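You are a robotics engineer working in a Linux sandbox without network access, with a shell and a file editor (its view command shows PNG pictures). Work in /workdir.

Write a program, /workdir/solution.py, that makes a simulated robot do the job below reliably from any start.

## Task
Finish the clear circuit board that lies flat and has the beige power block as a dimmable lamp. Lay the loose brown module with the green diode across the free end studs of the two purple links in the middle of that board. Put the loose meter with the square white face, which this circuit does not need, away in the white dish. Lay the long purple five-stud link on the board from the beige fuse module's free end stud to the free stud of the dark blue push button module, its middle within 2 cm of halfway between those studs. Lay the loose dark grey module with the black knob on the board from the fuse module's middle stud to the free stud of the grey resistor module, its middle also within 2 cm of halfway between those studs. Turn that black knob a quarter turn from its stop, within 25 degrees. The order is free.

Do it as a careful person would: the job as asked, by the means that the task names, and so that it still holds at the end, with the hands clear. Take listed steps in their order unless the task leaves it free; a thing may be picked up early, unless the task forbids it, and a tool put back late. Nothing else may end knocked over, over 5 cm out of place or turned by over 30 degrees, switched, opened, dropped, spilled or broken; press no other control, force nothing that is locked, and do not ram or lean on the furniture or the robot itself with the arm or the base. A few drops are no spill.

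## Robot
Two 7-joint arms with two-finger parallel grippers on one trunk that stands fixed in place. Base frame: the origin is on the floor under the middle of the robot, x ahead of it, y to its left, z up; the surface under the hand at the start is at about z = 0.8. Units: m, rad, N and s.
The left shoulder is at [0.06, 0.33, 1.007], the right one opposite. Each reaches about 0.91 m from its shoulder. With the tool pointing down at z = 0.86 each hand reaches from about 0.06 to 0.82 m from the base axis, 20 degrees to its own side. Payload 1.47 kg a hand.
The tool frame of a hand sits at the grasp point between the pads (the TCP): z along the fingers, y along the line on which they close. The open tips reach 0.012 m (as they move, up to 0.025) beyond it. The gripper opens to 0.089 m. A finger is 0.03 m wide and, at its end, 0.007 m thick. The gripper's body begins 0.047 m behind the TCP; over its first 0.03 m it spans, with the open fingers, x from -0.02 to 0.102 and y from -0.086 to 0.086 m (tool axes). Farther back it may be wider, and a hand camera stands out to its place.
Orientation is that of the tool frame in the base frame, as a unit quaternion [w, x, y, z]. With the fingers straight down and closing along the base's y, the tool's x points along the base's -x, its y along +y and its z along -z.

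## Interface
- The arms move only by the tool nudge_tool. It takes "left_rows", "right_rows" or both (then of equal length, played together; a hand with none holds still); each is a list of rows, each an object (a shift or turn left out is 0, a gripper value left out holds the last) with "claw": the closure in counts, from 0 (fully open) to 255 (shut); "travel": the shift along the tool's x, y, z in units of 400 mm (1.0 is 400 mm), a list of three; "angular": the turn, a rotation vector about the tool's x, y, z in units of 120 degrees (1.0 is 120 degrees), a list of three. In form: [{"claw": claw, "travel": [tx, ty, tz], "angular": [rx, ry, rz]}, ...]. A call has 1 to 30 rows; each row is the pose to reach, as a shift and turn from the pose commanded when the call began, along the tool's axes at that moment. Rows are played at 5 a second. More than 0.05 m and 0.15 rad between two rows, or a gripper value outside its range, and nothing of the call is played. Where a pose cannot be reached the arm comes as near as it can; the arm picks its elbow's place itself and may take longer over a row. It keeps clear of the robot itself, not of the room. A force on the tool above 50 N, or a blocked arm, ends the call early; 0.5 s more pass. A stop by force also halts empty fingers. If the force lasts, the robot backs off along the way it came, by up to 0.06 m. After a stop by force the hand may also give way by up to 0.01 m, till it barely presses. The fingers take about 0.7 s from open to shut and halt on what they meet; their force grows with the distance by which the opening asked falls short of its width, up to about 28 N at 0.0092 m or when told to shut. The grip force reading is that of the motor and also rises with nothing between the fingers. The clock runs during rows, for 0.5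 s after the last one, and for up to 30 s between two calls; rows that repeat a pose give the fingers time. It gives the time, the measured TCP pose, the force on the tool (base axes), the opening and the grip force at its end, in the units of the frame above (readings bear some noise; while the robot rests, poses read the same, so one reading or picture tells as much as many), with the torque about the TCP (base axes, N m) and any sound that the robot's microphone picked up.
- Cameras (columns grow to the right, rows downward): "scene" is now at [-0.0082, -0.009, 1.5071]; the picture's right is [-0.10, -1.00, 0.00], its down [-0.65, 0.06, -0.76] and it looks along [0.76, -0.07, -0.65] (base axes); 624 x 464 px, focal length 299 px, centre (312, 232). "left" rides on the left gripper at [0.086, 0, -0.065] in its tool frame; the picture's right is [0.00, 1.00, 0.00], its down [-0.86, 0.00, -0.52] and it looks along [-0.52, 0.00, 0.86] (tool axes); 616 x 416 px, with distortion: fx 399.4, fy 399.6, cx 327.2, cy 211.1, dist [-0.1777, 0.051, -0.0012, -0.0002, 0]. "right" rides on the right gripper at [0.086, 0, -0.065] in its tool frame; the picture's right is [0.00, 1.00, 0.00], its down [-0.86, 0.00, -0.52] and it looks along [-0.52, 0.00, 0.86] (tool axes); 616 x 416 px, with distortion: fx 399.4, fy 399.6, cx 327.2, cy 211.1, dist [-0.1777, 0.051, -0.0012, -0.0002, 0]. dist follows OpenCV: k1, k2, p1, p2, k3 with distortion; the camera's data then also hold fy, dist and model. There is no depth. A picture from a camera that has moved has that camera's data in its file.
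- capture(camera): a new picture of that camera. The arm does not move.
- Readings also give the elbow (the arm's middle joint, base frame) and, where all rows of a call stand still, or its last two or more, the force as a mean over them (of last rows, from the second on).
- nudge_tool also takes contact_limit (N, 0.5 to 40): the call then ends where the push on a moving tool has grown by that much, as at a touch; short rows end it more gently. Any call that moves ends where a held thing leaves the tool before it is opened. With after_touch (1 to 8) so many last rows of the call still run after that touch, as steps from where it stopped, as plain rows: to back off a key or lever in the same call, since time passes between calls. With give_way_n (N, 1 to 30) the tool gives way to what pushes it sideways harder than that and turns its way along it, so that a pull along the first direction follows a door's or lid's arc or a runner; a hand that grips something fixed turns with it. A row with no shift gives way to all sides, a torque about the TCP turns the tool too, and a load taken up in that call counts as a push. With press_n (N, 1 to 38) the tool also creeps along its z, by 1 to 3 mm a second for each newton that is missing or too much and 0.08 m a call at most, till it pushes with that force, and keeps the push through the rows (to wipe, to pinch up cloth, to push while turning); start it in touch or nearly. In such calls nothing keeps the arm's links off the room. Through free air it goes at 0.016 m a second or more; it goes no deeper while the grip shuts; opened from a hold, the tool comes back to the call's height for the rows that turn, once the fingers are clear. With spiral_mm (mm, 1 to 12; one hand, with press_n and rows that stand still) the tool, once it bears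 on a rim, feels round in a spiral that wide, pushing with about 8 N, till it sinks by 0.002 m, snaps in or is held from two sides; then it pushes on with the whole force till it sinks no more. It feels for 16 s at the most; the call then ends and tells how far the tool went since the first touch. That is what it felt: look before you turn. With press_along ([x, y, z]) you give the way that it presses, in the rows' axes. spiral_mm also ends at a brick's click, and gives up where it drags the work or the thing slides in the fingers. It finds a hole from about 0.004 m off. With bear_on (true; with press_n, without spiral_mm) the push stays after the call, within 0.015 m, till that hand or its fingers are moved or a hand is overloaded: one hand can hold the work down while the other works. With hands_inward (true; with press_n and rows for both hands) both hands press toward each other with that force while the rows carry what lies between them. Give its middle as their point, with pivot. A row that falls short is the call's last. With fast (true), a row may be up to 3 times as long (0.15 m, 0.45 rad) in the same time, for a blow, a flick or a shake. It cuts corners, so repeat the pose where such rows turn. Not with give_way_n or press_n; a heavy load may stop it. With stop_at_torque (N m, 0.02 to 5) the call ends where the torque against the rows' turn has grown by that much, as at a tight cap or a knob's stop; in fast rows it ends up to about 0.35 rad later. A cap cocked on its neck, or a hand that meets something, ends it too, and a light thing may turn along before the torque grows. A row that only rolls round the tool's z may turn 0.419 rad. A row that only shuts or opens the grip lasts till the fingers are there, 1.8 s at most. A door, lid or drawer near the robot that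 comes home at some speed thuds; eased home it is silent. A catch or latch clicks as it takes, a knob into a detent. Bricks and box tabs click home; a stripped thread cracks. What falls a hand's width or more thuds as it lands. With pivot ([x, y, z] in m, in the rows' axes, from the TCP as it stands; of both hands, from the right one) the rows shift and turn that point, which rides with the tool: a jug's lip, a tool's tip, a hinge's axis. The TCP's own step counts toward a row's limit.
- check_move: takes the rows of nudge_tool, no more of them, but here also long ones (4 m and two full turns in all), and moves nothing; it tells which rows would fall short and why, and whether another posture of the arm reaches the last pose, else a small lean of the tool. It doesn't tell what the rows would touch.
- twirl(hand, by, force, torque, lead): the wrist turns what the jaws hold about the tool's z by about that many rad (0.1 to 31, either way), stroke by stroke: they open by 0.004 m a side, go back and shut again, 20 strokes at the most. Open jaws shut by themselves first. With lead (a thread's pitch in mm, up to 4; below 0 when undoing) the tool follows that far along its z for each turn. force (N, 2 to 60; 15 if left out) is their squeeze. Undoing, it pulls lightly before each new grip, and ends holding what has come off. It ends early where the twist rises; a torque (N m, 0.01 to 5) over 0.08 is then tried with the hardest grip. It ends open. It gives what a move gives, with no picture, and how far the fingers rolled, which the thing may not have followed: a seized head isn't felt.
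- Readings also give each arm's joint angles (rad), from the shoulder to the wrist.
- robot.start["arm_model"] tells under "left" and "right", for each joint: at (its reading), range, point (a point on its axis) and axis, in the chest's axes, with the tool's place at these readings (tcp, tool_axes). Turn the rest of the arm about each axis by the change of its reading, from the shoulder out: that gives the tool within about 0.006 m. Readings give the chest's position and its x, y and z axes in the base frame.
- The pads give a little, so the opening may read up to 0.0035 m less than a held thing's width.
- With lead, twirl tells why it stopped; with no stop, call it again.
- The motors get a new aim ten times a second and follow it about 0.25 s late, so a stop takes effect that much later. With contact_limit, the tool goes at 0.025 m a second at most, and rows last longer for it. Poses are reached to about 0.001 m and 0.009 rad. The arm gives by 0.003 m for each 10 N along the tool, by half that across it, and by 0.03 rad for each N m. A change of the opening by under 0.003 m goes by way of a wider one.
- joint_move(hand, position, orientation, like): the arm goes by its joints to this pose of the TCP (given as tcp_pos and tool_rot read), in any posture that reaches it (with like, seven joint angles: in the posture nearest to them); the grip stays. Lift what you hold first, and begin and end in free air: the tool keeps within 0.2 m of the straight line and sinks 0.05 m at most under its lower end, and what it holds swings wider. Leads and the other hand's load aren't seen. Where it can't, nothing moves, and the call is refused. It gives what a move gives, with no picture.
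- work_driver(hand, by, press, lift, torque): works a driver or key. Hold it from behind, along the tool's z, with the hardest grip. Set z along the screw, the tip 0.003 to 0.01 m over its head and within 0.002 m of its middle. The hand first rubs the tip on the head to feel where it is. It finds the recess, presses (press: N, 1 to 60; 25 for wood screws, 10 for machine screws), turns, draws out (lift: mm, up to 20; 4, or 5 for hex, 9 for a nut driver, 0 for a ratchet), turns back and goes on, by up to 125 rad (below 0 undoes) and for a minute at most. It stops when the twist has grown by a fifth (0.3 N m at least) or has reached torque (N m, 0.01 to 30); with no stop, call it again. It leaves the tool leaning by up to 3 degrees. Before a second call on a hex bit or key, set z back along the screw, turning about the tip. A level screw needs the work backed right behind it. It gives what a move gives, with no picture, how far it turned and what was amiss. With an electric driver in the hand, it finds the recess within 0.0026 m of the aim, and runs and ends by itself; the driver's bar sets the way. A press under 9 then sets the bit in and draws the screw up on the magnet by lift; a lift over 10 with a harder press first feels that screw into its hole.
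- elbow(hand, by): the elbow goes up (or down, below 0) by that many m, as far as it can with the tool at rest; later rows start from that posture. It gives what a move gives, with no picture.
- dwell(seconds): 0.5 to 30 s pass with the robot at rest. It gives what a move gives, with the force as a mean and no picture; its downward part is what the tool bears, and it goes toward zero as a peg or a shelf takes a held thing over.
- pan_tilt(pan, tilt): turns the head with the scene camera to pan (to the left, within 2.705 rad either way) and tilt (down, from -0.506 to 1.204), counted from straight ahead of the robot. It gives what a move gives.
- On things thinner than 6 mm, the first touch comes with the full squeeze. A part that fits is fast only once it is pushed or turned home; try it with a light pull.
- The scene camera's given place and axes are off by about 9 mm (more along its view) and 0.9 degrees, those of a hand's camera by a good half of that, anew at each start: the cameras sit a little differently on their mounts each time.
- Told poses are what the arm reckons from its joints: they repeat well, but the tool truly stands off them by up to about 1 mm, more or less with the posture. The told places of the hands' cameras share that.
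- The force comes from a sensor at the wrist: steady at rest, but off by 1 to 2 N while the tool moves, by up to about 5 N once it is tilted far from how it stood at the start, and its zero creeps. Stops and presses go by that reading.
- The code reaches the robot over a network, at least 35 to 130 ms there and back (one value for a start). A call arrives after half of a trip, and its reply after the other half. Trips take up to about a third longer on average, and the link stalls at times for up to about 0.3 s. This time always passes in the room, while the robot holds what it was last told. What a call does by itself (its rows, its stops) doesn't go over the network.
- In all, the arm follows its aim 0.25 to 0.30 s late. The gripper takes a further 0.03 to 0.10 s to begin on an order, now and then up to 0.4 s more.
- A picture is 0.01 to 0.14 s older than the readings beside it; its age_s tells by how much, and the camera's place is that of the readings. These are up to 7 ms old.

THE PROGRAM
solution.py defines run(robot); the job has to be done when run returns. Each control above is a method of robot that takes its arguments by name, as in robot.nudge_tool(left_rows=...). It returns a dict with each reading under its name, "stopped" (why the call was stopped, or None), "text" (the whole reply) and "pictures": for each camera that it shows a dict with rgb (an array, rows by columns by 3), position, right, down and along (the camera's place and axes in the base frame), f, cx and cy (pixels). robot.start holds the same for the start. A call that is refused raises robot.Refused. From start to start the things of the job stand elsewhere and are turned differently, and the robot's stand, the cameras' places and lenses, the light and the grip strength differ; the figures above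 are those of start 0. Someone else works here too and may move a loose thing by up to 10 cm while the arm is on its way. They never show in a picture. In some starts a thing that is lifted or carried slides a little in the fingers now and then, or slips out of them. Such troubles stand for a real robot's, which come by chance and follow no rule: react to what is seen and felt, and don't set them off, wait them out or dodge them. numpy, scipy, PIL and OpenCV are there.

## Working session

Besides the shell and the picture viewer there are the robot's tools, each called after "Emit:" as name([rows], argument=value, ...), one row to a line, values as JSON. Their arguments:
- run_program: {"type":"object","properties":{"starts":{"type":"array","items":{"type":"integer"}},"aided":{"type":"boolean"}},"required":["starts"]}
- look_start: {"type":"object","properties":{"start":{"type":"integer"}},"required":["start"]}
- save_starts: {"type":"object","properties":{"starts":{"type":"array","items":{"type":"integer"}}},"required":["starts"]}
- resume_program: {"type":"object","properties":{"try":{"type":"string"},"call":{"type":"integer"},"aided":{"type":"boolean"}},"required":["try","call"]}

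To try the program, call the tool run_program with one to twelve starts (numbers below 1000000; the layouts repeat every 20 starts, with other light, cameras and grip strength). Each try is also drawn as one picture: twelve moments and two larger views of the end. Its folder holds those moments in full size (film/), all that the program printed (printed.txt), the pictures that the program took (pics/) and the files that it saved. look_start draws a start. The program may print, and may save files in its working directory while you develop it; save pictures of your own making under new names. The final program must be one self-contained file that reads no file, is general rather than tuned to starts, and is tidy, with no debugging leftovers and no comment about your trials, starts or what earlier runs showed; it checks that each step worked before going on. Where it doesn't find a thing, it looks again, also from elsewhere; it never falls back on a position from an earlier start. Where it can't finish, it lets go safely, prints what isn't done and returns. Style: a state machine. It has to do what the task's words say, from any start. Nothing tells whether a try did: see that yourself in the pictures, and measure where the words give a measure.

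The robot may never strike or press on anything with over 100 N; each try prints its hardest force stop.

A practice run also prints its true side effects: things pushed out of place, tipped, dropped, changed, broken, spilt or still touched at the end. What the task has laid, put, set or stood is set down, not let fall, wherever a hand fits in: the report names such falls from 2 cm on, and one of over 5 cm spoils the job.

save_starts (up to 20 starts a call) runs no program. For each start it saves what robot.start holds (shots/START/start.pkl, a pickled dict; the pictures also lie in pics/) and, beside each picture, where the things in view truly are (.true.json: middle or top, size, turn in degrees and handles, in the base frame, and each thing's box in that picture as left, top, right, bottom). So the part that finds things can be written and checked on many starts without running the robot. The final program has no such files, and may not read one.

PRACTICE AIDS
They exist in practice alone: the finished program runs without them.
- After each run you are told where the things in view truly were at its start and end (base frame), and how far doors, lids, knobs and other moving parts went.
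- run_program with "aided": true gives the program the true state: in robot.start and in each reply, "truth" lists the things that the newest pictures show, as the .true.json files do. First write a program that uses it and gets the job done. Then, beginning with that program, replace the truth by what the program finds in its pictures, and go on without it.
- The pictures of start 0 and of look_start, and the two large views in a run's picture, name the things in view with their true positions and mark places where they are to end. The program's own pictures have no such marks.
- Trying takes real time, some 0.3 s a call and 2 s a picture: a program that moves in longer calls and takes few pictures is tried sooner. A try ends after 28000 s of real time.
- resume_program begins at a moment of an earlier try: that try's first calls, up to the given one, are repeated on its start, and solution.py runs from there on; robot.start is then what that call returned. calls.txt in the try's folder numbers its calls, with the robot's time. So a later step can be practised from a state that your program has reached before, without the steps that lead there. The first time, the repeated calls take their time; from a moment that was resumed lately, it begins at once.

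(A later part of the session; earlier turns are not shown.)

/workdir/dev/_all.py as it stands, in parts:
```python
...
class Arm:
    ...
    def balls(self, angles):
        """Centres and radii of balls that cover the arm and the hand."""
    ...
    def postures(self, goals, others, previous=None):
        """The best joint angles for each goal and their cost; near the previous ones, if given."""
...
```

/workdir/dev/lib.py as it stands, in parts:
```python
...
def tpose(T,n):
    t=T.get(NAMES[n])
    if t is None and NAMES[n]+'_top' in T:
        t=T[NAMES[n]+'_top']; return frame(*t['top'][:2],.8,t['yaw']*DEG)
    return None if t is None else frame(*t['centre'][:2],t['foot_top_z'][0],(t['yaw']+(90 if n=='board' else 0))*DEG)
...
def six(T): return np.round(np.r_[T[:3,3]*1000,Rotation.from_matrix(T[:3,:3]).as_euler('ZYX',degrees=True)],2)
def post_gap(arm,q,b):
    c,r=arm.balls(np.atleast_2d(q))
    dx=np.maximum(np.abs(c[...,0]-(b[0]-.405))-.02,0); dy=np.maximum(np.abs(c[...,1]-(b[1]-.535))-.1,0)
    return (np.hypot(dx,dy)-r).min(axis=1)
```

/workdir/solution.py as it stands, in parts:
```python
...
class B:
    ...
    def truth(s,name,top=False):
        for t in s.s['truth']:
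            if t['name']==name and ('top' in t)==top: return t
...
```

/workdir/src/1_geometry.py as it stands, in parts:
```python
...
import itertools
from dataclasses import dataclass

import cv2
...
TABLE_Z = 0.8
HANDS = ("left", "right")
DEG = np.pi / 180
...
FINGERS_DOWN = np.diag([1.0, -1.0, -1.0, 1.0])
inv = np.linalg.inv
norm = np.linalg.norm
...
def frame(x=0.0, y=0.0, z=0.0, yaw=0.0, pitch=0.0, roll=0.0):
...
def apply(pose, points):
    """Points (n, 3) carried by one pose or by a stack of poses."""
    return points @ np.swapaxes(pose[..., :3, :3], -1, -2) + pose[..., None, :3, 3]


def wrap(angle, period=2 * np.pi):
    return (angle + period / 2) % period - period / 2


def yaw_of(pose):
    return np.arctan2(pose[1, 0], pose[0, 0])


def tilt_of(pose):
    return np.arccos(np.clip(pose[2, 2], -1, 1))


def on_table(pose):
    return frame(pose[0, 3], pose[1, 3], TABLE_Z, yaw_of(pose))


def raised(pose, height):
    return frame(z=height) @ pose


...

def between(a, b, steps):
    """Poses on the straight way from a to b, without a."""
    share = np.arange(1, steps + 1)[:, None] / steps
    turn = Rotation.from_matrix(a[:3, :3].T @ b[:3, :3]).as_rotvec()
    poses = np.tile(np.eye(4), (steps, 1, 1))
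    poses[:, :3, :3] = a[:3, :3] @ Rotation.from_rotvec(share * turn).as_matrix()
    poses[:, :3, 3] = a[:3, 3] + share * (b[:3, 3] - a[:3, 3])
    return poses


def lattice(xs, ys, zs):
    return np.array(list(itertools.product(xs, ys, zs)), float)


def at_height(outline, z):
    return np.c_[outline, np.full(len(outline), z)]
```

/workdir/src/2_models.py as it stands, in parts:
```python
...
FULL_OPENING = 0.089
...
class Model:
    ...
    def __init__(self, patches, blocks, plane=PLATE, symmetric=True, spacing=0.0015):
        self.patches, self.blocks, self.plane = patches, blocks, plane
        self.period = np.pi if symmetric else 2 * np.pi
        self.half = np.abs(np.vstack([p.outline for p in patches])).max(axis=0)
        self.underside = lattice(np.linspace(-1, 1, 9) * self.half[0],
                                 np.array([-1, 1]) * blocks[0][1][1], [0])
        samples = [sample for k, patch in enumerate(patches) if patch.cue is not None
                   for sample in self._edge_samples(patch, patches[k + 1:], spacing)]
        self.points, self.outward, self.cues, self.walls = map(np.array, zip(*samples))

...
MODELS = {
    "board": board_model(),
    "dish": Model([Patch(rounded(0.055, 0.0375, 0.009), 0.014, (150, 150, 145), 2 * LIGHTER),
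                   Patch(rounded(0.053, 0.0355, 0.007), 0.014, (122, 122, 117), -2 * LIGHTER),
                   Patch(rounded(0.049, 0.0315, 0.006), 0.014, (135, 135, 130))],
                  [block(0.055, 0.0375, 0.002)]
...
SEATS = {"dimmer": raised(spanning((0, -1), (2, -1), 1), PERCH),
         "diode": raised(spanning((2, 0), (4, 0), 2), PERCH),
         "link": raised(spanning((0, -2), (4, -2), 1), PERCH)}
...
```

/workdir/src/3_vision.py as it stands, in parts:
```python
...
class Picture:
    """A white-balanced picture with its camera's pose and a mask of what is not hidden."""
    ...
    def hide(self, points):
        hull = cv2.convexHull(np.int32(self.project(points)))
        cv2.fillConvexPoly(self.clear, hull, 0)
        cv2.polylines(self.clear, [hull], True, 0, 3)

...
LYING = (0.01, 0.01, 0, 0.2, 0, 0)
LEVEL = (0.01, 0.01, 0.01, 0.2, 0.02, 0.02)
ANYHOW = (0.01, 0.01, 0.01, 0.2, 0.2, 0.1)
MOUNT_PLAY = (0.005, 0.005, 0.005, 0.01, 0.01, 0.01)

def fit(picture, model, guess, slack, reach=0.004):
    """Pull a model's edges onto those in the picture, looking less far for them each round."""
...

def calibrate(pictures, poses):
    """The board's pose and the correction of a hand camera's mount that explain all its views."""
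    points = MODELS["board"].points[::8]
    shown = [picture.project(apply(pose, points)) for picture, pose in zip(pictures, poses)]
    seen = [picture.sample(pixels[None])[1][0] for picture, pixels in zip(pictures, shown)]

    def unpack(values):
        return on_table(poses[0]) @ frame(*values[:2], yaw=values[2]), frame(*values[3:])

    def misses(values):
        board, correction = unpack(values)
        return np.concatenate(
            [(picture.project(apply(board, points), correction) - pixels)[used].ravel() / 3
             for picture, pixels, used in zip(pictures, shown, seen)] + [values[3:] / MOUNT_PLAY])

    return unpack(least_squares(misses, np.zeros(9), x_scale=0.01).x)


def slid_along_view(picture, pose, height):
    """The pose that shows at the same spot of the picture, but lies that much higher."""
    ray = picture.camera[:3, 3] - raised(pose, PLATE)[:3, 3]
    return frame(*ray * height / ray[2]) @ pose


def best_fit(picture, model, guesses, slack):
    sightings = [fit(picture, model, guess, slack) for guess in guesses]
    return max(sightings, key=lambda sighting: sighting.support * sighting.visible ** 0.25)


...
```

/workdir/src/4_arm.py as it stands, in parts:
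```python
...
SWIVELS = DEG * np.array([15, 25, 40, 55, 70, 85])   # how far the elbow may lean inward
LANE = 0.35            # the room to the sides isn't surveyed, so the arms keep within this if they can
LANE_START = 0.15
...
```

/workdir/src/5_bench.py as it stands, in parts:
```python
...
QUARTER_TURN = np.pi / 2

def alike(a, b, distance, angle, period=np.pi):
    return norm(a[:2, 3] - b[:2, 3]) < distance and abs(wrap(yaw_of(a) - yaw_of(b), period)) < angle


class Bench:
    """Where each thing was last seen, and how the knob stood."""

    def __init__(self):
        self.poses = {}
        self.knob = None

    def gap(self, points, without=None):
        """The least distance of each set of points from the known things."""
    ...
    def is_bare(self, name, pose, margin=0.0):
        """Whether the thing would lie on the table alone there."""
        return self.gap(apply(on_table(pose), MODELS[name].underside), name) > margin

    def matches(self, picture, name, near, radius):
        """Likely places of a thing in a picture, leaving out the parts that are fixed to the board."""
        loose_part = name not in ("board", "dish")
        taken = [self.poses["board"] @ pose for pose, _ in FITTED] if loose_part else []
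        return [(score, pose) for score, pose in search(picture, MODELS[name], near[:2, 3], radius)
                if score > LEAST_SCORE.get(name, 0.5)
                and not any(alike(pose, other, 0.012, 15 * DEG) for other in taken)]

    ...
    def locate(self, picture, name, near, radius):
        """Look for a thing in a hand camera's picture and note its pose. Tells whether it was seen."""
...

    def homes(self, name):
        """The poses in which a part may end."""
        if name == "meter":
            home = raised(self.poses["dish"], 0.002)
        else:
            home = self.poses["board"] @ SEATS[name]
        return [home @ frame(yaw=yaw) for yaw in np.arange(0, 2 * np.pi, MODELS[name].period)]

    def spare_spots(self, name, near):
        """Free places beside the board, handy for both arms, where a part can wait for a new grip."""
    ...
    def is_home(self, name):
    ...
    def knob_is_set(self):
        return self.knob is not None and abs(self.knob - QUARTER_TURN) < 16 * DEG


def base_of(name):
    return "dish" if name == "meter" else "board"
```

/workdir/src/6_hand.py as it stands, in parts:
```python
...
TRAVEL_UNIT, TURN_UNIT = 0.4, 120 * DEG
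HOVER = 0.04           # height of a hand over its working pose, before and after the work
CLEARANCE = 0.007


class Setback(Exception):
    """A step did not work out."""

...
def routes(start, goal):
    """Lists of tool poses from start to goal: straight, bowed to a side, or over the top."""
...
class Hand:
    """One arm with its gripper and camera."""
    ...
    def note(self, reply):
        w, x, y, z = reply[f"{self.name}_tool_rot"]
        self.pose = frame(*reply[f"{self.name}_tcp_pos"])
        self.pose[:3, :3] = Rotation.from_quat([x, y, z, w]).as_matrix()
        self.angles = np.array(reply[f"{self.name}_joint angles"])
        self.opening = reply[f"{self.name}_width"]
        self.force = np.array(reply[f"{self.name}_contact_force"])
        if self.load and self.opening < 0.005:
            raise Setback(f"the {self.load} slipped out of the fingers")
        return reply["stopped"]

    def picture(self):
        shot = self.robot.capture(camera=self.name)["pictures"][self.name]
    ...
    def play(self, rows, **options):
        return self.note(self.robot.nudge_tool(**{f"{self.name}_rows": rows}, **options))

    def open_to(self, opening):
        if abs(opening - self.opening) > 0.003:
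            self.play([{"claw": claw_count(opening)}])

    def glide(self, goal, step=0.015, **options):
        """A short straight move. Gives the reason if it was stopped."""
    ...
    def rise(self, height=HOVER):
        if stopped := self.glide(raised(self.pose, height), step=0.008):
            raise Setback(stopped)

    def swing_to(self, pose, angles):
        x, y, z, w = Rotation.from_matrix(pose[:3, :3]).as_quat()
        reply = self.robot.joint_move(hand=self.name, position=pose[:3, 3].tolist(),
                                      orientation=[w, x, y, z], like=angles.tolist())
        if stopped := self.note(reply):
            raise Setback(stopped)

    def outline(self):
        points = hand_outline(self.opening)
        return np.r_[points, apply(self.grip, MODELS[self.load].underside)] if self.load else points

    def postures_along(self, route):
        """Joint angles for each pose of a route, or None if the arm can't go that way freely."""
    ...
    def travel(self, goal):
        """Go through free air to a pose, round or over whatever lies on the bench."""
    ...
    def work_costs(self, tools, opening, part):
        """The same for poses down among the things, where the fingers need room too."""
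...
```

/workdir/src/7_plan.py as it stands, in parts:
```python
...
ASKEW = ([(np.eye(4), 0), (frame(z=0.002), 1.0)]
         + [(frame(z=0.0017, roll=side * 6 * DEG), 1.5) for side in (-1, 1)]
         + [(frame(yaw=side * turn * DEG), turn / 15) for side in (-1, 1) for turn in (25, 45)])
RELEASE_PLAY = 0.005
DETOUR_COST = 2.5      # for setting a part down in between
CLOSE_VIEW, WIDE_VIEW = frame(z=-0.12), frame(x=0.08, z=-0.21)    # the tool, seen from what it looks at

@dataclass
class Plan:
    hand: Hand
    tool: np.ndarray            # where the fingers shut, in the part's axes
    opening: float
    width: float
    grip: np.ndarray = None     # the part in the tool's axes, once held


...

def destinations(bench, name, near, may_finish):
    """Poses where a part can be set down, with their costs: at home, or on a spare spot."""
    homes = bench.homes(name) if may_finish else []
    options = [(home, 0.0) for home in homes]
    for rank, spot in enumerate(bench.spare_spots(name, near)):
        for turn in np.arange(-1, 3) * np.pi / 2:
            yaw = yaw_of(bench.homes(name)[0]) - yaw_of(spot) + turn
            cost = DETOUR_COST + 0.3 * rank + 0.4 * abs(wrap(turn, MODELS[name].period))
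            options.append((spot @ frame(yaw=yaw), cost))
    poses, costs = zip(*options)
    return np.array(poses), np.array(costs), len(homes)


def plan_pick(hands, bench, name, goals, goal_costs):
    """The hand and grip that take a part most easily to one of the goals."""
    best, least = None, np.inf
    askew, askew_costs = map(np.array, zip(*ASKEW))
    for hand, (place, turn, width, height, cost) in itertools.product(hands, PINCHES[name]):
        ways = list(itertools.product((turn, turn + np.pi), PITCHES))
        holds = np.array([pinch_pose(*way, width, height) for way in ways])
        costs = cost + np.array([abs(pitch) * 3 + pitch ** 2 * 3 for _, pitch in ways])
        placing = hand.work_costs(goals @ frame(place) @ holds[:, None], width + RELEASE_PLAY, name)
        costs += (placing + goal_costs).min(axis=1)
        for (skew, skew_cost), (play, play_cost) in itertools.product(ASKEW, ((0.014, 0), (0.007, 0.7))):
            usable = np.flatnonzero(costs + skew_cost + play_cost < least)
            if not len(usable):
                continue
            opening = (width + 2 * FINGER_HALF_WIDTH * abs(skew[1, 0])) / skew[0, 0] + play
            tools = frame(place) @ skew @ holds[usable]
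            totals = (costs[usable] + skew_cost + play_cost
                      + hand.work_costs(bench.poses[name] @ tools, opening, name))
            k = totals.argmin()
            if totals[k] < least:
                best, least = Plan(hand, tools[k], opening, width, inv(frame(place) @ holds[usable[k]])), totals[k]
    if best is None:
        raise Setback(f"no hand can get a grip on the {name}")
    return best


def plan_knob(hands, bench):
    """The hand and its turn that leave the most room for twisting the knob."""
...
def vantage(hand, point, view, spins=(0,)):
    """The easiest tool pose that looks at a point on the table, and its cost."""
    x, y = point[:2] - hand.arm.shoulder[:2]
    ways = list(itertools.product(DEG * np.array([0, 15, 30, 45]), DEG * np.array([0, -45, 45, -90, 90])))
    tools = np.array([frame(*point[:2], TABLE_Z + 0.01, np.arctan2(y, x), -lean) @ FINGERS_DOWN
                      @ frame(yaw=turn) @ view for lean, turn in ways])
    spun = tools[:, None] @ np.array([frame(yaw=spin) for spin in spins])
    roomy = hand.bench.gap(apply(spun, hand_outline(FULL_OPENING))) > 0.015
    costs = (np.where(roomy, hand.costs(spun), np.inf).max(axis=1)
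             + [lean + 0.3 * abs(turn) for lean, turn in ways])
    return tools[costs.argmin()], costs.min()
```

```bash
cd /workdir && cat > src/8_job.py <<'EOF'
# ---------------------------------------------------------------- the state machine

ORDER = ("dimmer", "link", "meter", "diode")      # each part leaves room for the fingers at the next
HEAD_TURNS = ((-0.1, 0.85), (-0.5, 0.95), (0.4, 0.85))
LOOKOUTS = [frame(x, y) for x, y in ((-0.25, -0.15), (-0.25, -0.35), (0, -0.25), (0, 0), (0, 0.22), (-0.22, 0.15))]
CALIBRATION_SPINS = DEG * np.array([-80, 0, 80])
POISE = 0.008          # height of a part over its place for the last look
MOST_TRIES, MOST_STEPS = 10, 400


class State(Enum):
    START = auto()
    SURVEY = auto()
    CHOOSE = auto()
    FIND = auto()
    PLAN = auto()
    APPROACH = auto()
    TURN_KNOB = auto()
    GRASP = auto()
    CARRY = auto()
    ALIGN = auto()
    SET_DOWN = auto()
    RECOVER = auto()
    FINISH = auto()
    DONE = auto()


class Job:
    """Each state is the method of its name; it does one step, checks it and gives the next state."""

    def __init__(self, robot):
        self.robot = robot
        self.bench = Bench()
        self.hands = [Hand(robot, name, self.bench) for name in HANDS]
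        for hand, other in zip(self.hands, self.hands[::-1]):
            (centres,), radii = other.arm.balls(other.rest_angles)
            hand.others = centres, radii
        self.hand = self.hands[0]       # the hand at work; the other one rests
        self.scene = None               # the head camera's picture, till something is moved
        self.unsure = {*ORDER, "dish"}  # things that need a look
        self.tries = Counter()
        self.inspected = False
        self.part = self.plan = self.goal = None
        self.going_home = False

    def run(self):
        state = State.START
        for step in itertools.count():
            if state is State.DONE:
                return self.report()
            if step >= MOST_STEPS:
                state = State.FINISH
            try:
                state = getattr(self, state.name.lower())()
            except (Setback, self.robot.Refused) as trouble:
                print(f"{state.name}: {trouble}")
                state = State.DONE if state is State.FINISH else State.RECOVER

    # -- states

    def start(self):
        for hand in self.hands:
            hand.swing_to(hand.rest_pose, hand.rest_angles[0])
        return State.SURVEY

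    def survey(self):
        """Find the board, and use it to learn how each hand's camera sits on its mount."""
        for hint in self.hints("board", frame(0.6)):
            self.bench.poses["board"] = hint
            if all(self.calibrate(hand) for hand in self.hands):
                self.calibrated = True
                return State.CHOOSE
        raise Setback("the board is not to be seen")

    def choose(self):
        for name in ("dish", *ORDER):
            if name in self.unsure and self.tries[name] < MOST_TRIES:
                self.part = name
                return State.FIND
        for name in ORDER:
            known = self.unsure.isdisjoint((name, base_of(name)))
            if known and not self.is_finished(name) and self.tries[name] < MOST_TRIES:
                self.part, self.inspected = name, False
                return State.PLAN
        if self.inspected:
            return State.FINISH
        self.inspected = True
        self.unsure.update(set(ORDER) - {self.part})
        return State.CHOOSE

    def find(self):
        for place, view, radius in self.places_to_look(self.part):
            if self.look_at(place, view) and self.bench.locate(self.hand.picture(), self.part, place, radius):
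                self.unsure.discard(self.part)
                return State.CHOOSE
        self.tries[self.part] += MOST_TRIES // 2
        raise Setback(f"the {self.part} is not to be seen")

    def plan_(self):
        pass


def run(robot):
    Job(robot).run()
EOF
python3 - <<'EOF'
s=open('/workdir/src/8_job.py').read()
s=s.replace("self.part = self.plan = self.goal = None\n        self.going_home = False","self.part = self.pick = self.goal = None\n        self.going_home = False")
s=s.replace("self.inspected = False\n        self.part = self.pick","self.calibrated = self.inspected = False\n        self.part = self.pick")
s=s.replace('''    def plan_(self):
        pass
''','''    def plan(self):
        """Choose the hand and grip. The knob is turned first, while its module lies firm on the table."""
        bench, name = self.bench, self.part
        self.tries[name] += 1
        self.going_home = name != "dimmer" or bench.knob_is_set()
        self.pick = None
        if not self.going_home and bench.is_bare(name, bench.poses[name]):
            self.pick = plan_knob(self.hands, bench)
        if self.pick is None:
            goals, costs, _ = destinations(bench, name, bench.poses[name], self.going_home)
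            self.pick = plan_pick(self.hands, bench, name, goals, costs)
        return State.APPROACH

    def approach(self):
        """Bring the open fingers over the part and see whether it still lies there."""
        hand = self.use(self.pick.hand)
        before = self.bench.poses[self.part]
        self.scene = None
        hand.open_to(self.pick.opening + 0.012)
        hand.travel(raised(before @ self.pick.tool, HOVER))
        if not self.bench.locate(hand.picture(), self.part, before, 0.06):
            return State.FIND
        if not alike(before, self.bench.poses[self.part], 0.005, 6 * DEG, MODELS[self.part].period):
            return State.CHOOSE
        self.bench.poses[self.part] = facing(self.bench.poses[self.part], before)
        return State.TURN_KNOB if self.pick.grip is None else State.GRASP

    def turn_knob(self):
        """Twist the knob, bearing lightly on it so that its module doesn't turn along."""
        hand = self.hand
        if self.bench.knob is None:
            raise Setback("the knob's pointer is not to be seen")
        if self.bench.knob_is_set():
            return State.PLAN
        self.pinch()
        shares = np.r_[np.zeros(6), np.linspace(0, 1, 16), 1]
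        turn = (QUARTER_TURN - self.bench.knob) / TURN_UNIT
        hand.play([{"angular": [0, 0, float(share * turn)]} for share in shares], press_n=4)
        hand.open_to(self.pick.opening)
        hand.rise()
        self.bench.knob = None
        seen = self.bench.locate(hand.picture(), self.part, self.bench.poses[self.part], 0.03)
        return State.CHOOSE if seen else State.FIND

    def grasp(self):
        hand = self.hand
        self.pinch()
        hand.load, hand.grip = self.part, self.pick.grip
        hand.rise()
        self.watch_load()
        return State.CARRY

    def carry(self):
        """Take the part over its place, or over a spare spot if this grip won't do there."""
        hand = self.hand
        goals, costs, homes = destinations(self.bench, self.part, hand.pose, self.going_home)
        costs += hand.work_costs(goals @ inv(hand.grip), hand.opening + RELEASE_PLAY, self.part)
        if np.isinf(costs.min()):
            raise Setback(f"there is no place for the {self.part} with this grip")
        self.goal, self.going_home = goals[costs.argmin()], costs.argmin() < homes
        hand.travel(raised(self.goal, HOVER) @ inv(hand.grip))
        return State.ALIGN

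    def align(self):
        """See the part and its place in one picture, and correct till the one is over the other."""
        hand, base = self.hand, base_of(self.part)
        leeway = 1 if self.going_home and base == "board" else 5
        for _ in range(6):
            picture = self.watch_load()
            if self.going_home:
                if not self.bench.follow(picture, base):
                    self.unsure.add(base)
                    raise Setback(f"the {base} is not under the hand")
                self.goal = facing(self.bench.homes(self.part)[0], self.goal)
            offset = inv(self.goal) @ hand.pose @ hand.grip
            if norm(offset[:2, 3]) > 0.012 or tilt_of(offset) > 8 * DEG:
                return State.CARRY
            if (alike(offset, np.eye(4), leeway * 0.0008, leeway * DEG)
                    and tilt_of(offset) < 4 * DEG and offset[2, 3] < 2 * POISE):
                return State.SET_DOWN
            hand.glide(raised(self.goal, POISE) @ inv(hand.grip), step=0.004, contact_limit=4)
        raise Setback(f"the {self.part} does not come over its place")

    def set_down(self):
        """Lay the part down without pressing it onto the studs."""
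        hand = self.hand
        hand.lower(raised(self.goal, -0.004) @ inv(hand.grip))
        if self.going_home and (hand.pose @ hand.grip)[2, 3] > self.goal[2, 3] + 0.004:
            raise Setback(f"the {self.part} meets something above its place")
        self.let_go()
        return State.FIND

    def recover(self):
        """Get the hand clear. A part that is still held goes to a spare spot, else straight down."""
        hand = self.hand
        self.scene = None
        if not self.calibrated:
            self.tries["board"] += MOST_TRIES // 2
            return State.START if self.tries["board"] < MOST_TRIES else State.FINISH
        self.unsure.add(self.part)
        if hand.load and self.going_home:
            self.going_home = False
            hand.get_clear()
            return State.CARRY
        self.empty_hand()
        return State.CHOOSE

    def finish(self):
        self.empty_hand()
        self.hand.travel(self.hand.rest_pose)
        return State.DONE

    # -- steps that the states share

    def use(self, hand):
        if hand is not self.hand:
            self.hand.travel(self.hand.rest_pose)
            self.hand = hand
        return hand

    def hints(self, name, near):
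        """Places where the head camera may be seeing a thing, looking round if need be."""
        tried = []
        for k, (pan, tilt) in enumerate(HEAD_TURNS):
            if k or self.scene is None:
                self.hand.travel(self.hand.rest_pose)
                self.robot.pan_tilt(pan=pan, tilt=tilt)
                self.scene = Picture(self.robot.capture(camera="scene")["pictures"]["scene"])
            for _, pose in self.bench.matches(self.scene, name, near, 0.52)[:2]:
                if not any(alike(pose, other, 0.04, np.pi) for other in tried):
                    tried.append(pose)
                    yield pose

    def places_to_look(self, name):
        """Where it was last, where the head camera sees it, and then all round the board."""
        board = self.bench.poses["board"]
        if name in self.bench.poses:
            yield self.bench.poses[name], CLOSE_VIEW, 0.08
            yield self.bench.poses[name], WIDE_VIEW, 0.18
        for hint in self.hints(name, board):
            yield hint, CLOSE_VIEW, 0.08
        for lookout in LOOKOUTS:
            yield board @ lookout, WIDE_VIEW, 0.2

    def look_at(self, place, view):
        """Bring a hand camera over a place, if one gets there."""
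        options = [(hand, *vantage(hand, place[:3, 3], view)) for hand in self.hands]
        hand, pose, cost = min(options, key=lambda option: option[2] + 1.5 * (option[0] is not self.hand))
        if np.isinf(cost):
            return False
        self.use(hand).travel(pose)
        hand.open_to(FULL_OPENING)
        return True

    def calibrate(self, hand):
        bench, model = self.bench, MODELS["board"]
        middle = (bench.poses["board"] @ SEATS["diode"])[:3, 3]
        pose, cost = vantage(hand, middle, CLOSE_VIEW, CALIBRATION_SPINS)
        if np.isinf(cost):
            return False
        pictures, poses = [], []
        for spin in CALIBRATION_SPINS:
            self.use(hand).travel(pose @ frame(yaw=spin))
            picture = hand.picture()
            guesses = [slid_along_view(picture, match, height)
                       for _, match in bench.matches(picture, "board", bench.poses["board"], 0.06)[:2]
                       for height in np.linspace(-0.015, 0.015, 6)]
            if not guesses or (sighting := best_fit(picture, model, guesses, LEVEL)).support < 0.45:
                return False
            pictures.append(picture)
            poses.append(sighting.pose)
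        bench.poses["board"], hand.correction = solve_mount(pictures, poses)
        return True

    def pinch(self):
        """Go down round the part as planned, shut the fingers and check what they met."""
        hand, goal = self.hand, self.bench.poses[self.part] @ self.pick.tool
        hand.open_to(self.pick.opening)
        for height, step in ((0.015, 0.005), (0, 0.003)):
            if stopped := hand.glide(raised(goal, height), step, contact_limit=5):
                raise Setback(stopped)
        hand.open_to(0)
        if abs(hand.opening - self.pick.width) > 0.0045:
            width = hand.opening
            hand.open_to(self.pick.opening)
            raise Setback(f"the fingers shut to {width:.3f} m on the {self.part}")

    def watch_load(self):
        """See how the part lies in the fingers now. Gives the picture, with the part blanked out."""
        hand, model = self.hand, MODELS[self.part]
        picture = hand.picture()
        sighting = fit(picture, model, hand.pose @ hand.grip, HELD)
        slid = best_fit(picture, model, [hand.pose @ slip @ hand.grip for slip in SLIPS], ANYHOW)
        if slid.support > sighting.support + 0.1:
            sighting = slid
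        if sighting.support > 0.35:
            hand.grip = inv(hand.pose) @ sighting.pose
        elif self.going_home:
            raise Setback(f"the {self.part} lies oddly in the fingers")
        picture.hide(apply(hand.pose @ hand.grip, model.corners))
        return picture

    def let_go(self):
        hand = self.hand
        self.bench.poses[hand.load] = hand.pose @ hand.grip
        self.unsure.add(hand.load)
        hand.load = None
        hand.open_to(hand.opening + RELEASE_PLAY)
        hand.rise()

    def empty_hand(self):
        hand = self.hand
        if hand.load:
            hand.lower(raised(hand.pose, TABLE_Z - apply(hand.pose, hand.outline())[:, 2].min()))
            self.let_go()
        hand.get_clear()

    def is_finished(self, name):
        return (name not in self.unsure and self.bench.is_home(name)
                and (name != "dimmer" or self.bench.knob_is_set()))

    def report(self):
        undone = [f"the {name} is not in its place" for name in ORDER
                  if name in self.unsure or not self.bench.is_home(name)]
        undone += [] if self.bench.knob_is_set() else ["the knob is not at a quarter turn"]
        print("Not done: " + "; ".join(undone) if undone else "All parts are in place and the knob is set.")
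''')
open('/workdir/src/8_job.py','w').write(s)

s=open('/workdir/src/1_geometry.py').read()
s=s.replace("from dataclasses import dataclass\n","from collections import Counter\nfrom dataclasses import dataclass\nfrom enum import Enum, auto\n")
s=s.replace('''def between(''','''def alike(a, b, distance, angle, period=np.pi):
    """Whether two poses are that near to each other, seen from above."""
    return norm(a[:2, 3] - b[:2, 3]) < distance and abs(wrap(yaw_of(a) - yaw_of(b), period)) < angle


def facing(pose, other):
    """The pose, or the same turned end for end, whichever points like the other."""
    return pose if pose[:3, 0] @ other[:3, 0] > 0 else pose @ frame(yaw=np.pi)


def between(''')
open('/workdir/src/1_geometry.py','w').write(s)

s=open('/workdir/src/5_bench.py').read()
a=s.index('def alike'); b=s.index('class Bench')
s=s[:a]+s[b:]
s=s.replace('''    def homes(self''','''    def follow(self, picture, name):
        """Find the board or the dish again in a picture that shows only some of it."""
        sighting = fit(picture, MODELS[name], self.poses[name], LYING)
        if sighting.support > 0.5:
            self.poses[name] = sighting.pose
            return True
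        return self.locate(picture, name, self.poses[name], 0.11)

    def homes(self''')
open('/workdir/src/5_bench.py','w').write(s)

s=open('/workdir/src/3_vision.py').read()
s=s.replace("def calibrate(pictures","def solve_mount(pictures")
s=s.replace("MOUNT_PLAY = (","HELD = (0.002, 0.001, 0.001, 0.02, 0.02, 0.02)\nMOUNT_PLAY = (")
open('/workdir/src/3_vision.py','w').write(s)

s=open('/workdir/src/2_models.py').read()
s=s.replace('''        samples = [sample for''','''        self.corners = np.vstack([at_height(p.outline, z) for p in patches for z in (0, p.z)])
        samples = [sample for''')
open('/workdir/src/2_models.py','w').write(s)

s=open('/workdir/src/6_hand.py').read()
s=s.replace('''        if self.load and self.opening < 0.005:
            raise Setback(f"the {self.load} slipped out of the fingers")
''','''        if self.load and self.opening < 0.005:
            name, self.load = self.load, None
            self.bench.poses[name] = on_table(self.pose @ self.grip)
            raise Setback(f"the {name} slipped out of the fingers")
''')
s=s.replace('''    def swing_to(''','''    def get_clear(self):
        height = apply(self.pose, self.outline())[:, 2].min() - TABLE_Z
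        if height < HOVER - 0.005:
            self.rise(HOVER + 0.01 - height)

    def lower(self, goal):
        """Creep down to a pose, but no farther than the first touch."""
        for _ in range(4):
            before = self.pose[2, 3]
            self.glide(goal, step=0.0008, contact_limit=1.5)
            if self.pose[2, 3] - goal[2, 3] < 0.006 or before - self.pose[2, 3] < 0.0005:
                return

    def swing_to(''')
s=s.replace("CLEARANCE = 0.007\n",'''CLEARANCE = 0.007
# Ways in which a part may have shifted between the pads, in the tool's axes.
SLIPS = [frame(x, 0, 0.022 + z, pitch=pitch) @ frame(z=-0.022)
         for x, z, pitch in lattice((-0.008, 0, 0.008), (0, 0.003), (-0.3, 0, 0.3))]
''')
open('/workdir/src/6_hand.py','w').write(s)
s=open('/workdir/src/7_plan.py').read()
s=s.replace("    askew, askew_costs = map(np.array, zip(*ASKEW))\n","").replace("class Plan:","class Pick:").replace("Plan(hand","Pick(hand")
open('/workdir/src/7_plan.py','w').write(s)
EOF
cat > dev/debug_tail.py <<'EOF'


# ======== development logging (not part of the final file)
import pickle, time
np.set_printoptions(suppress=True, linewidth=220)
_NAMES={'board':'flat circuit board','dish':'weighing dish','dimmer':'speed control module','diode':'green diode module','link':'five-stud link','meter':'meter module'}
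def _six(T): return np.round(np.r_[T[:3,3]*1000,Rotation.from_matrix(T[:3,:3]).as_euler('ZYX',degrees=True)],1)
class _Spy:
    def __init__(s,r): s.r=r; s.start=r.start; s.Refused=r.Refused; s.n=0; s.truth={}; s.t=0; s.log=[]
    def __getattr__(s,k):
        def f(**kw):
            s.n+=1
            rep=getattr(s.r,k)(**kw); s.t=rep.get('t',s.t)
            if k=='capture':
                s.truth={t['name']:t for t in rep.get('truth',[]) if 'centre' in t}
            if rep.get('stopped'): print(f'      [{s.n}] {k} stopped: {rep["stopped"][:150]}')
            for l in rep['text'].split('\n'):
                if any(w in l.lower() for w in('sound','heard','thud','click')): print(f'      [{s.n}] {l[:150]}')
            s.log.append((s.n,k,{a:b for a,b in rep.items() if a not in('pictures','text')}))
            return rep
        return f
def _cmp(name,pose):
    t=_spy.truth.get(_NAMES[name])
    if not t: return ''
    c=apply(pose,np.array([[0,0,t['size'][2]/2]]))[0]
    yaw=wrap(yaw_of(pose)-(t['yaw']+(90 if name=='board' else 0))*DEG,MODELS[name].period)/DEG
    k=_spy.truth.get('speed knob',{}).get('now') if name=='dimmer' else ''
    return f"ERR {np.round((c-t['centre'])*1000,1)} yaw {yaw:.1f} tilt {tilt_of(pose)/DEG:.1f}/{t['tilt']} {k}"
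def _wrap(cls,name,after):
    old=getattr(cls,name)
    def new(self,*a,**k):
        r=old(self,*a,**k); after(self,r,*a); return r
    setattr(cls,name,new)
_wrap(Bench,'refine',lambda s,r,p,n,m: print(f'        refine {n} {_six(r.pose)} sup {r.support:.2f} vis {r.visible:.2f}'))
_wrap(Bench,'matches',lambda s,r,p,n,*a: print(f'        matches {n}',[(round(sc,2),*np.round(P[:2,3],3).tolist(),round(yaw_of(P)/DEG)) for sc,P in r]))
_wrap(Bench,'locate',lambda s,r,p,n,*a: print(f'    [{_spy.n}] locate {n} {r}',*( [_six(s.poses[n]),_cmp(n,s.poses[n]),'home',s.is_home(n) if n in ORDER else '',f'knob {s.knob and s.knob/DEG}' if n=='dimmer' else ''] if r else [])))
_wrap(Bench,'follow',lambda s,r,p,n: print(f'    [{_spy.n}] follow {n} {r} sup {fit(p,MODELS[n],s.poses[n],LYING).support:.2f}',_six(s.poses[n]),_cmp(n,s.poses[n])))
def _held(s,r):
    P=s.hand.pose@s.hand.grip
    print(f'    [{_spy.n}] held {s.part} vs plan',_six(inv(s.pick.grip)@s.hand.grip),f'w {s.hand.opening}',_cmp(s.part,P),'off',_six(inv(s.goal)@P) if s.goal is not None else '')
_wrap(Job,'watch_load',_held)
_wrap(Job,'calibrate',lambda s,r,h: print(f'    [{_spy.n}] calibrate {h.name} {r}',_six(h.correction),_six(s.bench.poses['board']),_cmp('board',s.bench.poses['board'])))
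_wrap(Job,'plan',lambda s,r: print('    pick',s.pick.hand.name,_six(s.pick.tool@FINGERS_DOWN),round(s.pick.opening,3),'knob' if s.pick.grip is None else ''))
_wrap(Job,'pinch',lambda s,r: print('    pinched',s.hand.opening,'tool err',_six(inv(s.bench.poses[s.part]@s.pick.tool)@s.hand.pose),s.hand.force))
_wrap(Hand,'lower',lambda s,r,g: print('    lowered: part z',round((s.pose@s.grip)[2,3],4),'off',_six(inv(g@s.grip)@s.pose@s.grip),s.force))
_oldpic=Hand.picture
def _pic(s):
    before=s.pose; p=_oldpic(s)
    _spy.log.append((_spy.n,'pic',dict(hand=s.name,corr=s.correction,opening=s.opening,load=s.load,grip=s.grip,read=before,pose=s.pose,poses=dict(s.bench.poses),truth=_spy.truth,state=_state[0],part=_state[1])))
    return p
Hand.picture=_pic
_state=[None,None]
def _announce(name):
    old=getattr(Job,name)
    def new(self):
        _state[:]=name,self.part
        if name!='choose': print(f'== {name} {self.part} call {_spy.n} t={_spy.t} cpu={time.process_time():.0f}')
        return old(self)
    setattr(Job,name,new)
for _s in State:
    if _s is not State.DONE: _announce(_s.name.lower())
def run(robot):
    global _spy
    _spy=_Spy(robot); t0=time.time()
    try: Job(_spy).run()
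    finally:
        pickle.dump(_spy.log,open('log.pkl','wb')); print('calls',_spy.n,'t',_spy.t,'cpu',round(time.process_time()))
EOF
cat > build.sh <<'EOF'
#!/bin/bash
cd /workdir
cat src/[0-9]_*.py > solution.py
[ "$1" = "debug" ] && cat dev/debug_tail.py >> solution.py
python3 -m py_compile solution.py && wc -l solution.py
EOF
chmod +x build.sh; ./build.sh debug
cat > dev/t9.py <<'EOF'
from lib import *
class R:
    Refused=RuntimeError
for s in map(int,sys.argv[1:] or range(20)):
    r=R(); r.start=start(s); T=truth(s); J=Job(r); b=J.bench
    b.poses={n:tpose(T,n) for n in MODELS}; o=f'{s:2d}'; bc=b.poses['board'][:2,3]; t0=time.time()
    for h in J.hands:
        P,c=vantage(h,(b.poses['board']@SEATS['diode'])[:3,3],CLOSE_VIEW,CALIBRATION_SPINS); o+=f' cal {c:.1f}'
    k=plan_knob(J.hands,b); o+=f' knob {k.hand.name[0]} {yaw_of(k.tool)/DEG:.0f}'
    for n in ORDER:
        for leg in range(3):
            g,c,nh=destinations(b,n,b.poses[n],True); p=plan_pick(J.hands,b,n,g,c); h=p.hand
            c=c+h.work_costs(g@inv(p.grip),p.width+RELEASE_PLAY,n); k=c.argmin()
            q=h.arm.postures(np.array([raised(b.poses[n]@p.tool,HOVER),g[k]@inv(p.grip)]),h.others)[0]
            h.angles=q[0]; h.pose=raised(b.poses[n]@p.tool,HOVER); h.load=n; h.grip=p.grip; h.opening=p.width
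            for i,rt in enumerate(routes(h.pose,raised(g[k],HOVER)@inv(p.grip))):
                if (ps:=h.postures_along(rt)): break
            else: i='X'; ps=[]
            h.load=None
            o+=f" | {n} {h.name[0]} {six(p.tool@FINGERS_DOWN)[[0,3,4,5]].round().astype(int)} r{i} g{post_gap(h.arm,np.vstack([q,*ps]),bc).min()*100:.0f}"
            b.poses[n]=g[k]
            if k<nh: break
            o+=' STAGE'
    print(o,f'{time.time()-t0:.0f}s')
EOF
cd dev && python3 t9.py
```

```text
1417 solution.py
 0 cal 0.3 cal 0.0 knob r 0 | dimmer r [0 0 0 0] r0 g16 | link r [-28 180   0   0] r0 g15 | meter r [0 0 0 0] r1 g14 | diode r [0 0 0 0] rX g16 5s
 1 cal 0.0 cal 0.0 knob r 0 | dimmer r [0 0 0 0] r0 g13 | link r [-28   0   0   0] r1 g14 | meter r [ 0 90 10  0] r0 g15 | diode l [  0 180   0   0] r7 g46 5s
 2 cal 0.0 cal 0.0 knob r 0 | dimmer r [0 0 0 0] r0 g16 | link r [-28   0   0   0] r1 g14 | meter r [0 0 0 0] r0 g14 | diode l [  0 180   0   0] r7 g46 6s
 3 cal 0.3 cal 0.0 knob r 0 | dimmer r [0 0 0 0] r0 g16 | link r [-28   0   0   0] r1 g14 | meter r [0 0 0 0] r0 g14 | diode l [  0   0 -10   0] r6 g44 5s
 4 cal 0.3 cal 0.3 knob l 0 | dimmer r [0 0 0 0] r0 g15 | link r [  56 -155   20    0] r0 g14 | meter r [  0  90 -30   0] r2 g17 STAGE | meter l [0 0 0 0] r0 g44 STAGE | meter l [0 0 0 0] r0 g44 STAGE | diode r [ -1   0 -30   0] r8 g18 9s
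 5 cal 0.0 cal 0.0 knob r 0 | dimmer r [0 0 0 0] r0 g12 | link r [-28   0   0   0] r1 g11 | meter r [0 0 0 0] r2 g10 STAGE | meter r [0 0 0 0] r0 g13 STAGE | meter r [0 0 0 0] r0 g13 STAGE | diode l [0 0 0 0] r6 g45 10s
 6 cal 0.3 cal 0.3 knob r 0 | dimmer r [0 0 0 0] r0 g9 | link r [ 28   0 -10   0] r0 g4 | meter r [  0 -90  20   0] r0 g4 | diode l [0 0 0 0] rX g44 9s
 7 cal inf cal 0.3 knob r 0 | dimmer r [0 0 0 0] r0 g21 | link r [  0 179  10  -6] r3 g19 | meter r [  0 -90  20   0] r1 g19 | diode r [  0   1 -10  -6] rX g19 8s
 8 cal 0.0 cal 0.0 knob r 0 | dimmer r [0 0 0 0] r0 g16 | link r [-28 180   0   0] r0 g14 | meter r [0 0 0 0] r1 g14 | diode l [0 0 0 0] r6 g46 6s
 9 cal 0.0 cal 0.0 knob r 0 | dimmer r [0 0 0 0] r0 g13 | link r [-28   0   0   0] r1 g11 | meter r [0 0 0 0] r0 g10 | diode l [0 0 0 0] r8 g44 5s
10 cal 0.0 cal 0.0 knob r 0 | dimmer r [0 0 0 0] r0 g16 | link r [-28 180   0   0] r0 g14 | meter r [0 0 0 0] r0 g14 | diode l [  0   0 -10   0] r6 g44 5s
11 cal 0.3 cal 0.3 knob r 0 | dimmer r [0 0 0 0] r0 g16 | link r [-28 180   0   0] r0 g14 | meter r [  0 -90  20   0] r1 g17 | diode l [  0   0 -20   0] r10 g42 5s
12 cal 0.3 cal 0.0 knob r 0 | dimmer r [0 0 0 0] r0 g20 | link r [-28 180   0   0] r0 g21 | meter r [  0 180   0   0] r7 g21 STAGE | meter r [0 0 0 0] r0 g23 STAGE | meter r [0 0 0 0] r0 g23 STAGE | diode r [  0 180   0   0] r8 g19 10s
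13 cal 0.0 cal 0.0 knob r 0 | dimmer r [0 0 0 0] r0 g13 | link r [-28   0   0   0] r1 g14 | meter r [0 0 0 0] r0 g15 | diode l [0 0 0 0] r6 g46 6s
14 cal 0.3 cal 0.3 knob r 0 | dimmer r [0 0 0 0] r0 g12 | link r [-28   0   0   0] r1 g9 | meter r [  0  90 -20   0] r0 g10 | diode l [  0   0 -10   0] r10 g43 6s
15 cal 0.3 cal 0.3 knob r 0 | dimmer r [0 0 0 0] r0 g9 | link r [ 28   0 -10   0] r0 g4 | meter r [  0 -90  20   0] r0 g4 | diode l [  0   0 -10   0] r10 g43 6s
16 cal 0.0 cal 0.0 knob r 0 | dimmer r [0 0 0 0] r0 g12 | link r [-28   0   0   0] r1 g11 | meter r [0 0 0 0] r0 g9 | diode l [  0 180  10   0] r6 g44 5s
17 cal 0.0 cal 0.0 knob r 0 | dimmer r [0 0 0 0] r0 g12 | link r [-28   0   0   0] r1 g11 | meter r [0 0 0 0] r0 g10 | diode l [0 0 0 0] r6 g45 5s
18 cal 0.0 cal 0.0 knob r 0 | dimmer r [0 0 0 0] r0 g16 | link r [-28 180   0   0] r0 g14 | meter r [0 0 0 0] r2 g14 STAGE | meter r [0 0 0 0] r0 g17 STAGE | meter r [0 0 0 0] r0 g17 STAGE | diode l [ 0  0 10  0] rX g48 8s
19 cal 0.0 cal 0.0 knob r 0 | dimmer r [0 0 0 0] r0 g12 | link r [-28   0   0   0] r1 g11 | meter r [0 0 0 0] r1 g10 | diode l [0 0 0 0] r6 g45 5s
```

```bash
cd /workdir && wc -l src/* dev/debug_tail.py && python3 - <<'EOF'
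s=open('/workdir/src/7_plan.py').read()
a=s.index('def destinations'); b=s.index('def plan_pick')
s=s[:a]+'''def destinations(bench, name, near, going_home):
    """Poses where a part can be set down, with their costs: at home, or else on a spare spot."""
    homes = bench.homes(name)
    if going_home:
        return np.array(homes), np.zeros(len(homes))
    options = [(frame(*spot[:3, 3], yaw_of(homes[0]) + turn),
                0.3 * rank + 0.6 * abs(wrap(turn, MODELS[name].period)))
               for rank, spot in enumerate(bench.spare_spots(name, near))
               for turn in np.arange(4) * np.pi / 2]
    return map(np.array, zip(*options))


'''+s[b:]
s=s.replace('''def plan_pick(hands, bench, name, goals, goal_costs):
    """The hand and grip that take a part most easily to one of the goals."""
''','''def plan_pick(hands, bench, name, going_home):
    """The hand and grip that take a part most easily to its home or a spare spot, if any do."""
    goals, goal_costs = destinations(bench, name, bench.poses[name], going_home)
''').replace('''    if best is None:
        raise Setback(f"no hand can get a grip on the {name}")
''','').replace("DETOUR_COST = 2.5      # for setting a part down in between\n","")
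s=s.replace('''    ways = list(itertools.product(DEG * np.array([0, 15, 30, 45]), DEG * np.array([0, -45, 45, -90, 90])))
''','''    ways = lattice(DEG * np.arange(0, 46, 15), DEG * np.arange(-90, 91, 45), (0, 0.03, 0.06))
''').replace("@ frame(yaw=turn) @ view for lean, turn in ways])","@ frame(z=-back, yaw=turn) @ view for lean, turn, back in ways])")
s=s.replace('''    costs = (np.where(roomy, hand.costs(spun), np.inf).max(axis=1)
             + [lean + 0.3 * abs(turn) for lean, turn in ways])''','''    costs = np.where(roomy, hand.costs(spun), np.inf).max(axis=1) + np.abs(ways) @ (1, 0.3, 20)''')
open('/workdir/src/7_plan.py','w').write(s)
s=open('/workdir/src/8_job.py').read()
a=s.index('        self.pick = None\n        if not self.going_home and'); b=s.index('        return State.APPROACH')
s=s[:a]+'''        self.pick = plan_pick(self.hands, bench, name, True) if self.going_home else plan_knob(self.hands, bench)
        self.pick = self.pick or plan_pick(self.hands, bench, name, False)
        if self.pick is None:
            raise Setback(f"no hand can get a grip on the {name}")
'''+s[b:]
a=s.index('        goals, costs, homes = dest'); b=s.index('    def align')
s=s[:a]+'''        goals, costs = destinations(self.bench, self.part, hand.pose, self.going_home)
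        costs += hand.work_costs(goals @ inv(hand.grip), hand.opening + RELEASE_PLAY, self.part)
        if np.isinf(costs.min()):
            raise Setback(f"the {self.part} can't be set down there with this grip")
        self.goal = goals[costs.argmin()]
        hand.travel(raised(self.goal, HOVER) @ inv(hand.grip))
        return State.ALIGN

'''+s[b:]
s=s.replace('"""Take the part over its place, or over a spare spot if this grip won\'t do there."""','"""Take the part over its place, or over a spare spot."""')
s=s.replace('''        self.pick = self.pick or plan_pick(self.hands, bench, name, False)
        if self.pick is None:
            raise''','''        if self.pick is None:
            self.going_home = False
            self.pick = plan_pick(self.hands, bench, name, False)
        if self.pick is None:
            raise''')
open('/workdir/src/8_job.py','w').write(s)
s=open('/workdir/src/7_plan.py').read()
s=s.replace("    if np.isinf(costs.min()):\n        return None","    if np.isinf(costs.min()) or not bench.is_bare(\"dimmer\", bench.poses[\"dimmer\"]):\n        return None")
open('/workdir/src/7_plan.py','w').write(s)
s=open('/workdir/dev/t9.py').read()
s=s.replace("g,c,nh=destinations(b,n,b.poses[n],True); p=plan_pick(J.hands,b,n,g,c); h=p.hand","p=plan_pick(J.hands,b,n,True); home=p is not None; p=p or plan_pick(J.hands,b,n,False); g,c=destinations(b,n,b.poses[n],home); h=p.hand").replace("if k<nh","if home")
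s=s.replace("else: i='X'; ps=[]","else: i='X'; ps=[]; print(np.round(q,2))")
open('/workdir/dev/t9.py','w').write(s)
EOF
sed -i 's/^LANE = 0.35 /LANE = 0.33 /' src/4_arm.py; cd dev && python3 t9.py 0 4 5 6 7 12 15 18
```

```text
  104 src/1_geometry.py
  206 src/2_models.py
  253 src/3_vision.py
  104 src/4_arm.py
  105 src/5_bench.py
  152 src/6_hand.py
   98 src/7_plan.py
  328 src/8_job.py
   67 dev/debug_tail.py
 1417 total
[[-2.37 -1.07  2.84  0.71  0.27  1.38 -1.21]
 [-2.46 -0.8   2.77  1.27  0.29  1.12  0.29]]
 0 cal 0.3 cal 0.0 knob r 0 | dimmer r [0 0 0 0] r0 g16 | link r [-28 180   0   0] r0 g18 | meter r [  0 180  10   0] r0 g15 | diode r [0 0 0 0] rX g16 1s
 4 cal 0.3 cal 0.3 knob l 0 | dimmer r [0 0 0 0] r0 g17 | link r [  27 -155   30    0] r0 g17 | meter r [  0 -90  30   0] r1 g4 | diode r [ -1   0 -30   0] r8 g18 2s
 5 cal 0.0 cal 0.0 knob r 0 | dimmer r [0 0 0 0] r0 g13 | link r [-28   0   0   0] r1 g11 | meter r [  0 180  10   0] r0 g11 | diode l [0 0 0 0] r6 g45 2s
[[-2.45 -0.71  2.44  1.5   0.49  1.11  1.68]
 [-2.6  -1.05  2.84  0.82  0.27  1.31  0.31]]
 6 cal 0.3 cal 0.3 knob r 0 | dimmer r [0 0 0 0] r0 g9 | link r [-28   0  10   0] r3 g7 | meter r [  0 -90  20   0] r0 g4 | diode l [0 0 0 0] rX g44 2s
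[[-2.49 -1.06  2.84  0.77  0.4   1.18 -1.22]
 [-2.55 -1.02  2.62  0.97  0.43  1.08  0.16]]
 7 cal 1.1 cal 0.3 knob r 0 | dimmer r [0 0 0 0] r0 g22 | link r [  0 179  10  -6] r3 g22 | meter r [  0 -90  20   0] r1 g21 | diode r [  0   1 -10  -6] rX g21 2s
12 cal 0.3 cal 0.0 knob r 0 | dimmer r [0 0 0 0] r0 g23 | link r [-28 180   0   0] r0 g21 | meter r [  0 180  20   0] r0 g15 | diode r [  0 180   0   0] r8 g19 1s
15 cal 0.3 cal 0.3 knob r 0 | dimmer r [0 0 0 0] r0 g9 | link r [-28   0  10   0] r3 g7 | meter r [  0 -90  20   0] r0 g4 | diode l [  0   0 -10   0] r10 g43 2s
[[-2.35 -0.53  2.6   1.67  0.39  1.19  0.4 ]
 [-2.43 -1.03  2.83  0.82  0.35  1.48  0.46]]
18 cal 0.0 cal 0.0 knob r 0 | dimmer r [0 0 0 0] r0 g16 | link r [-28 180   0   0] r0 g19 | meter r [  0 180  20   0] r0 g10 | diode l [ 0  0 10  0] rX g48 2s
```

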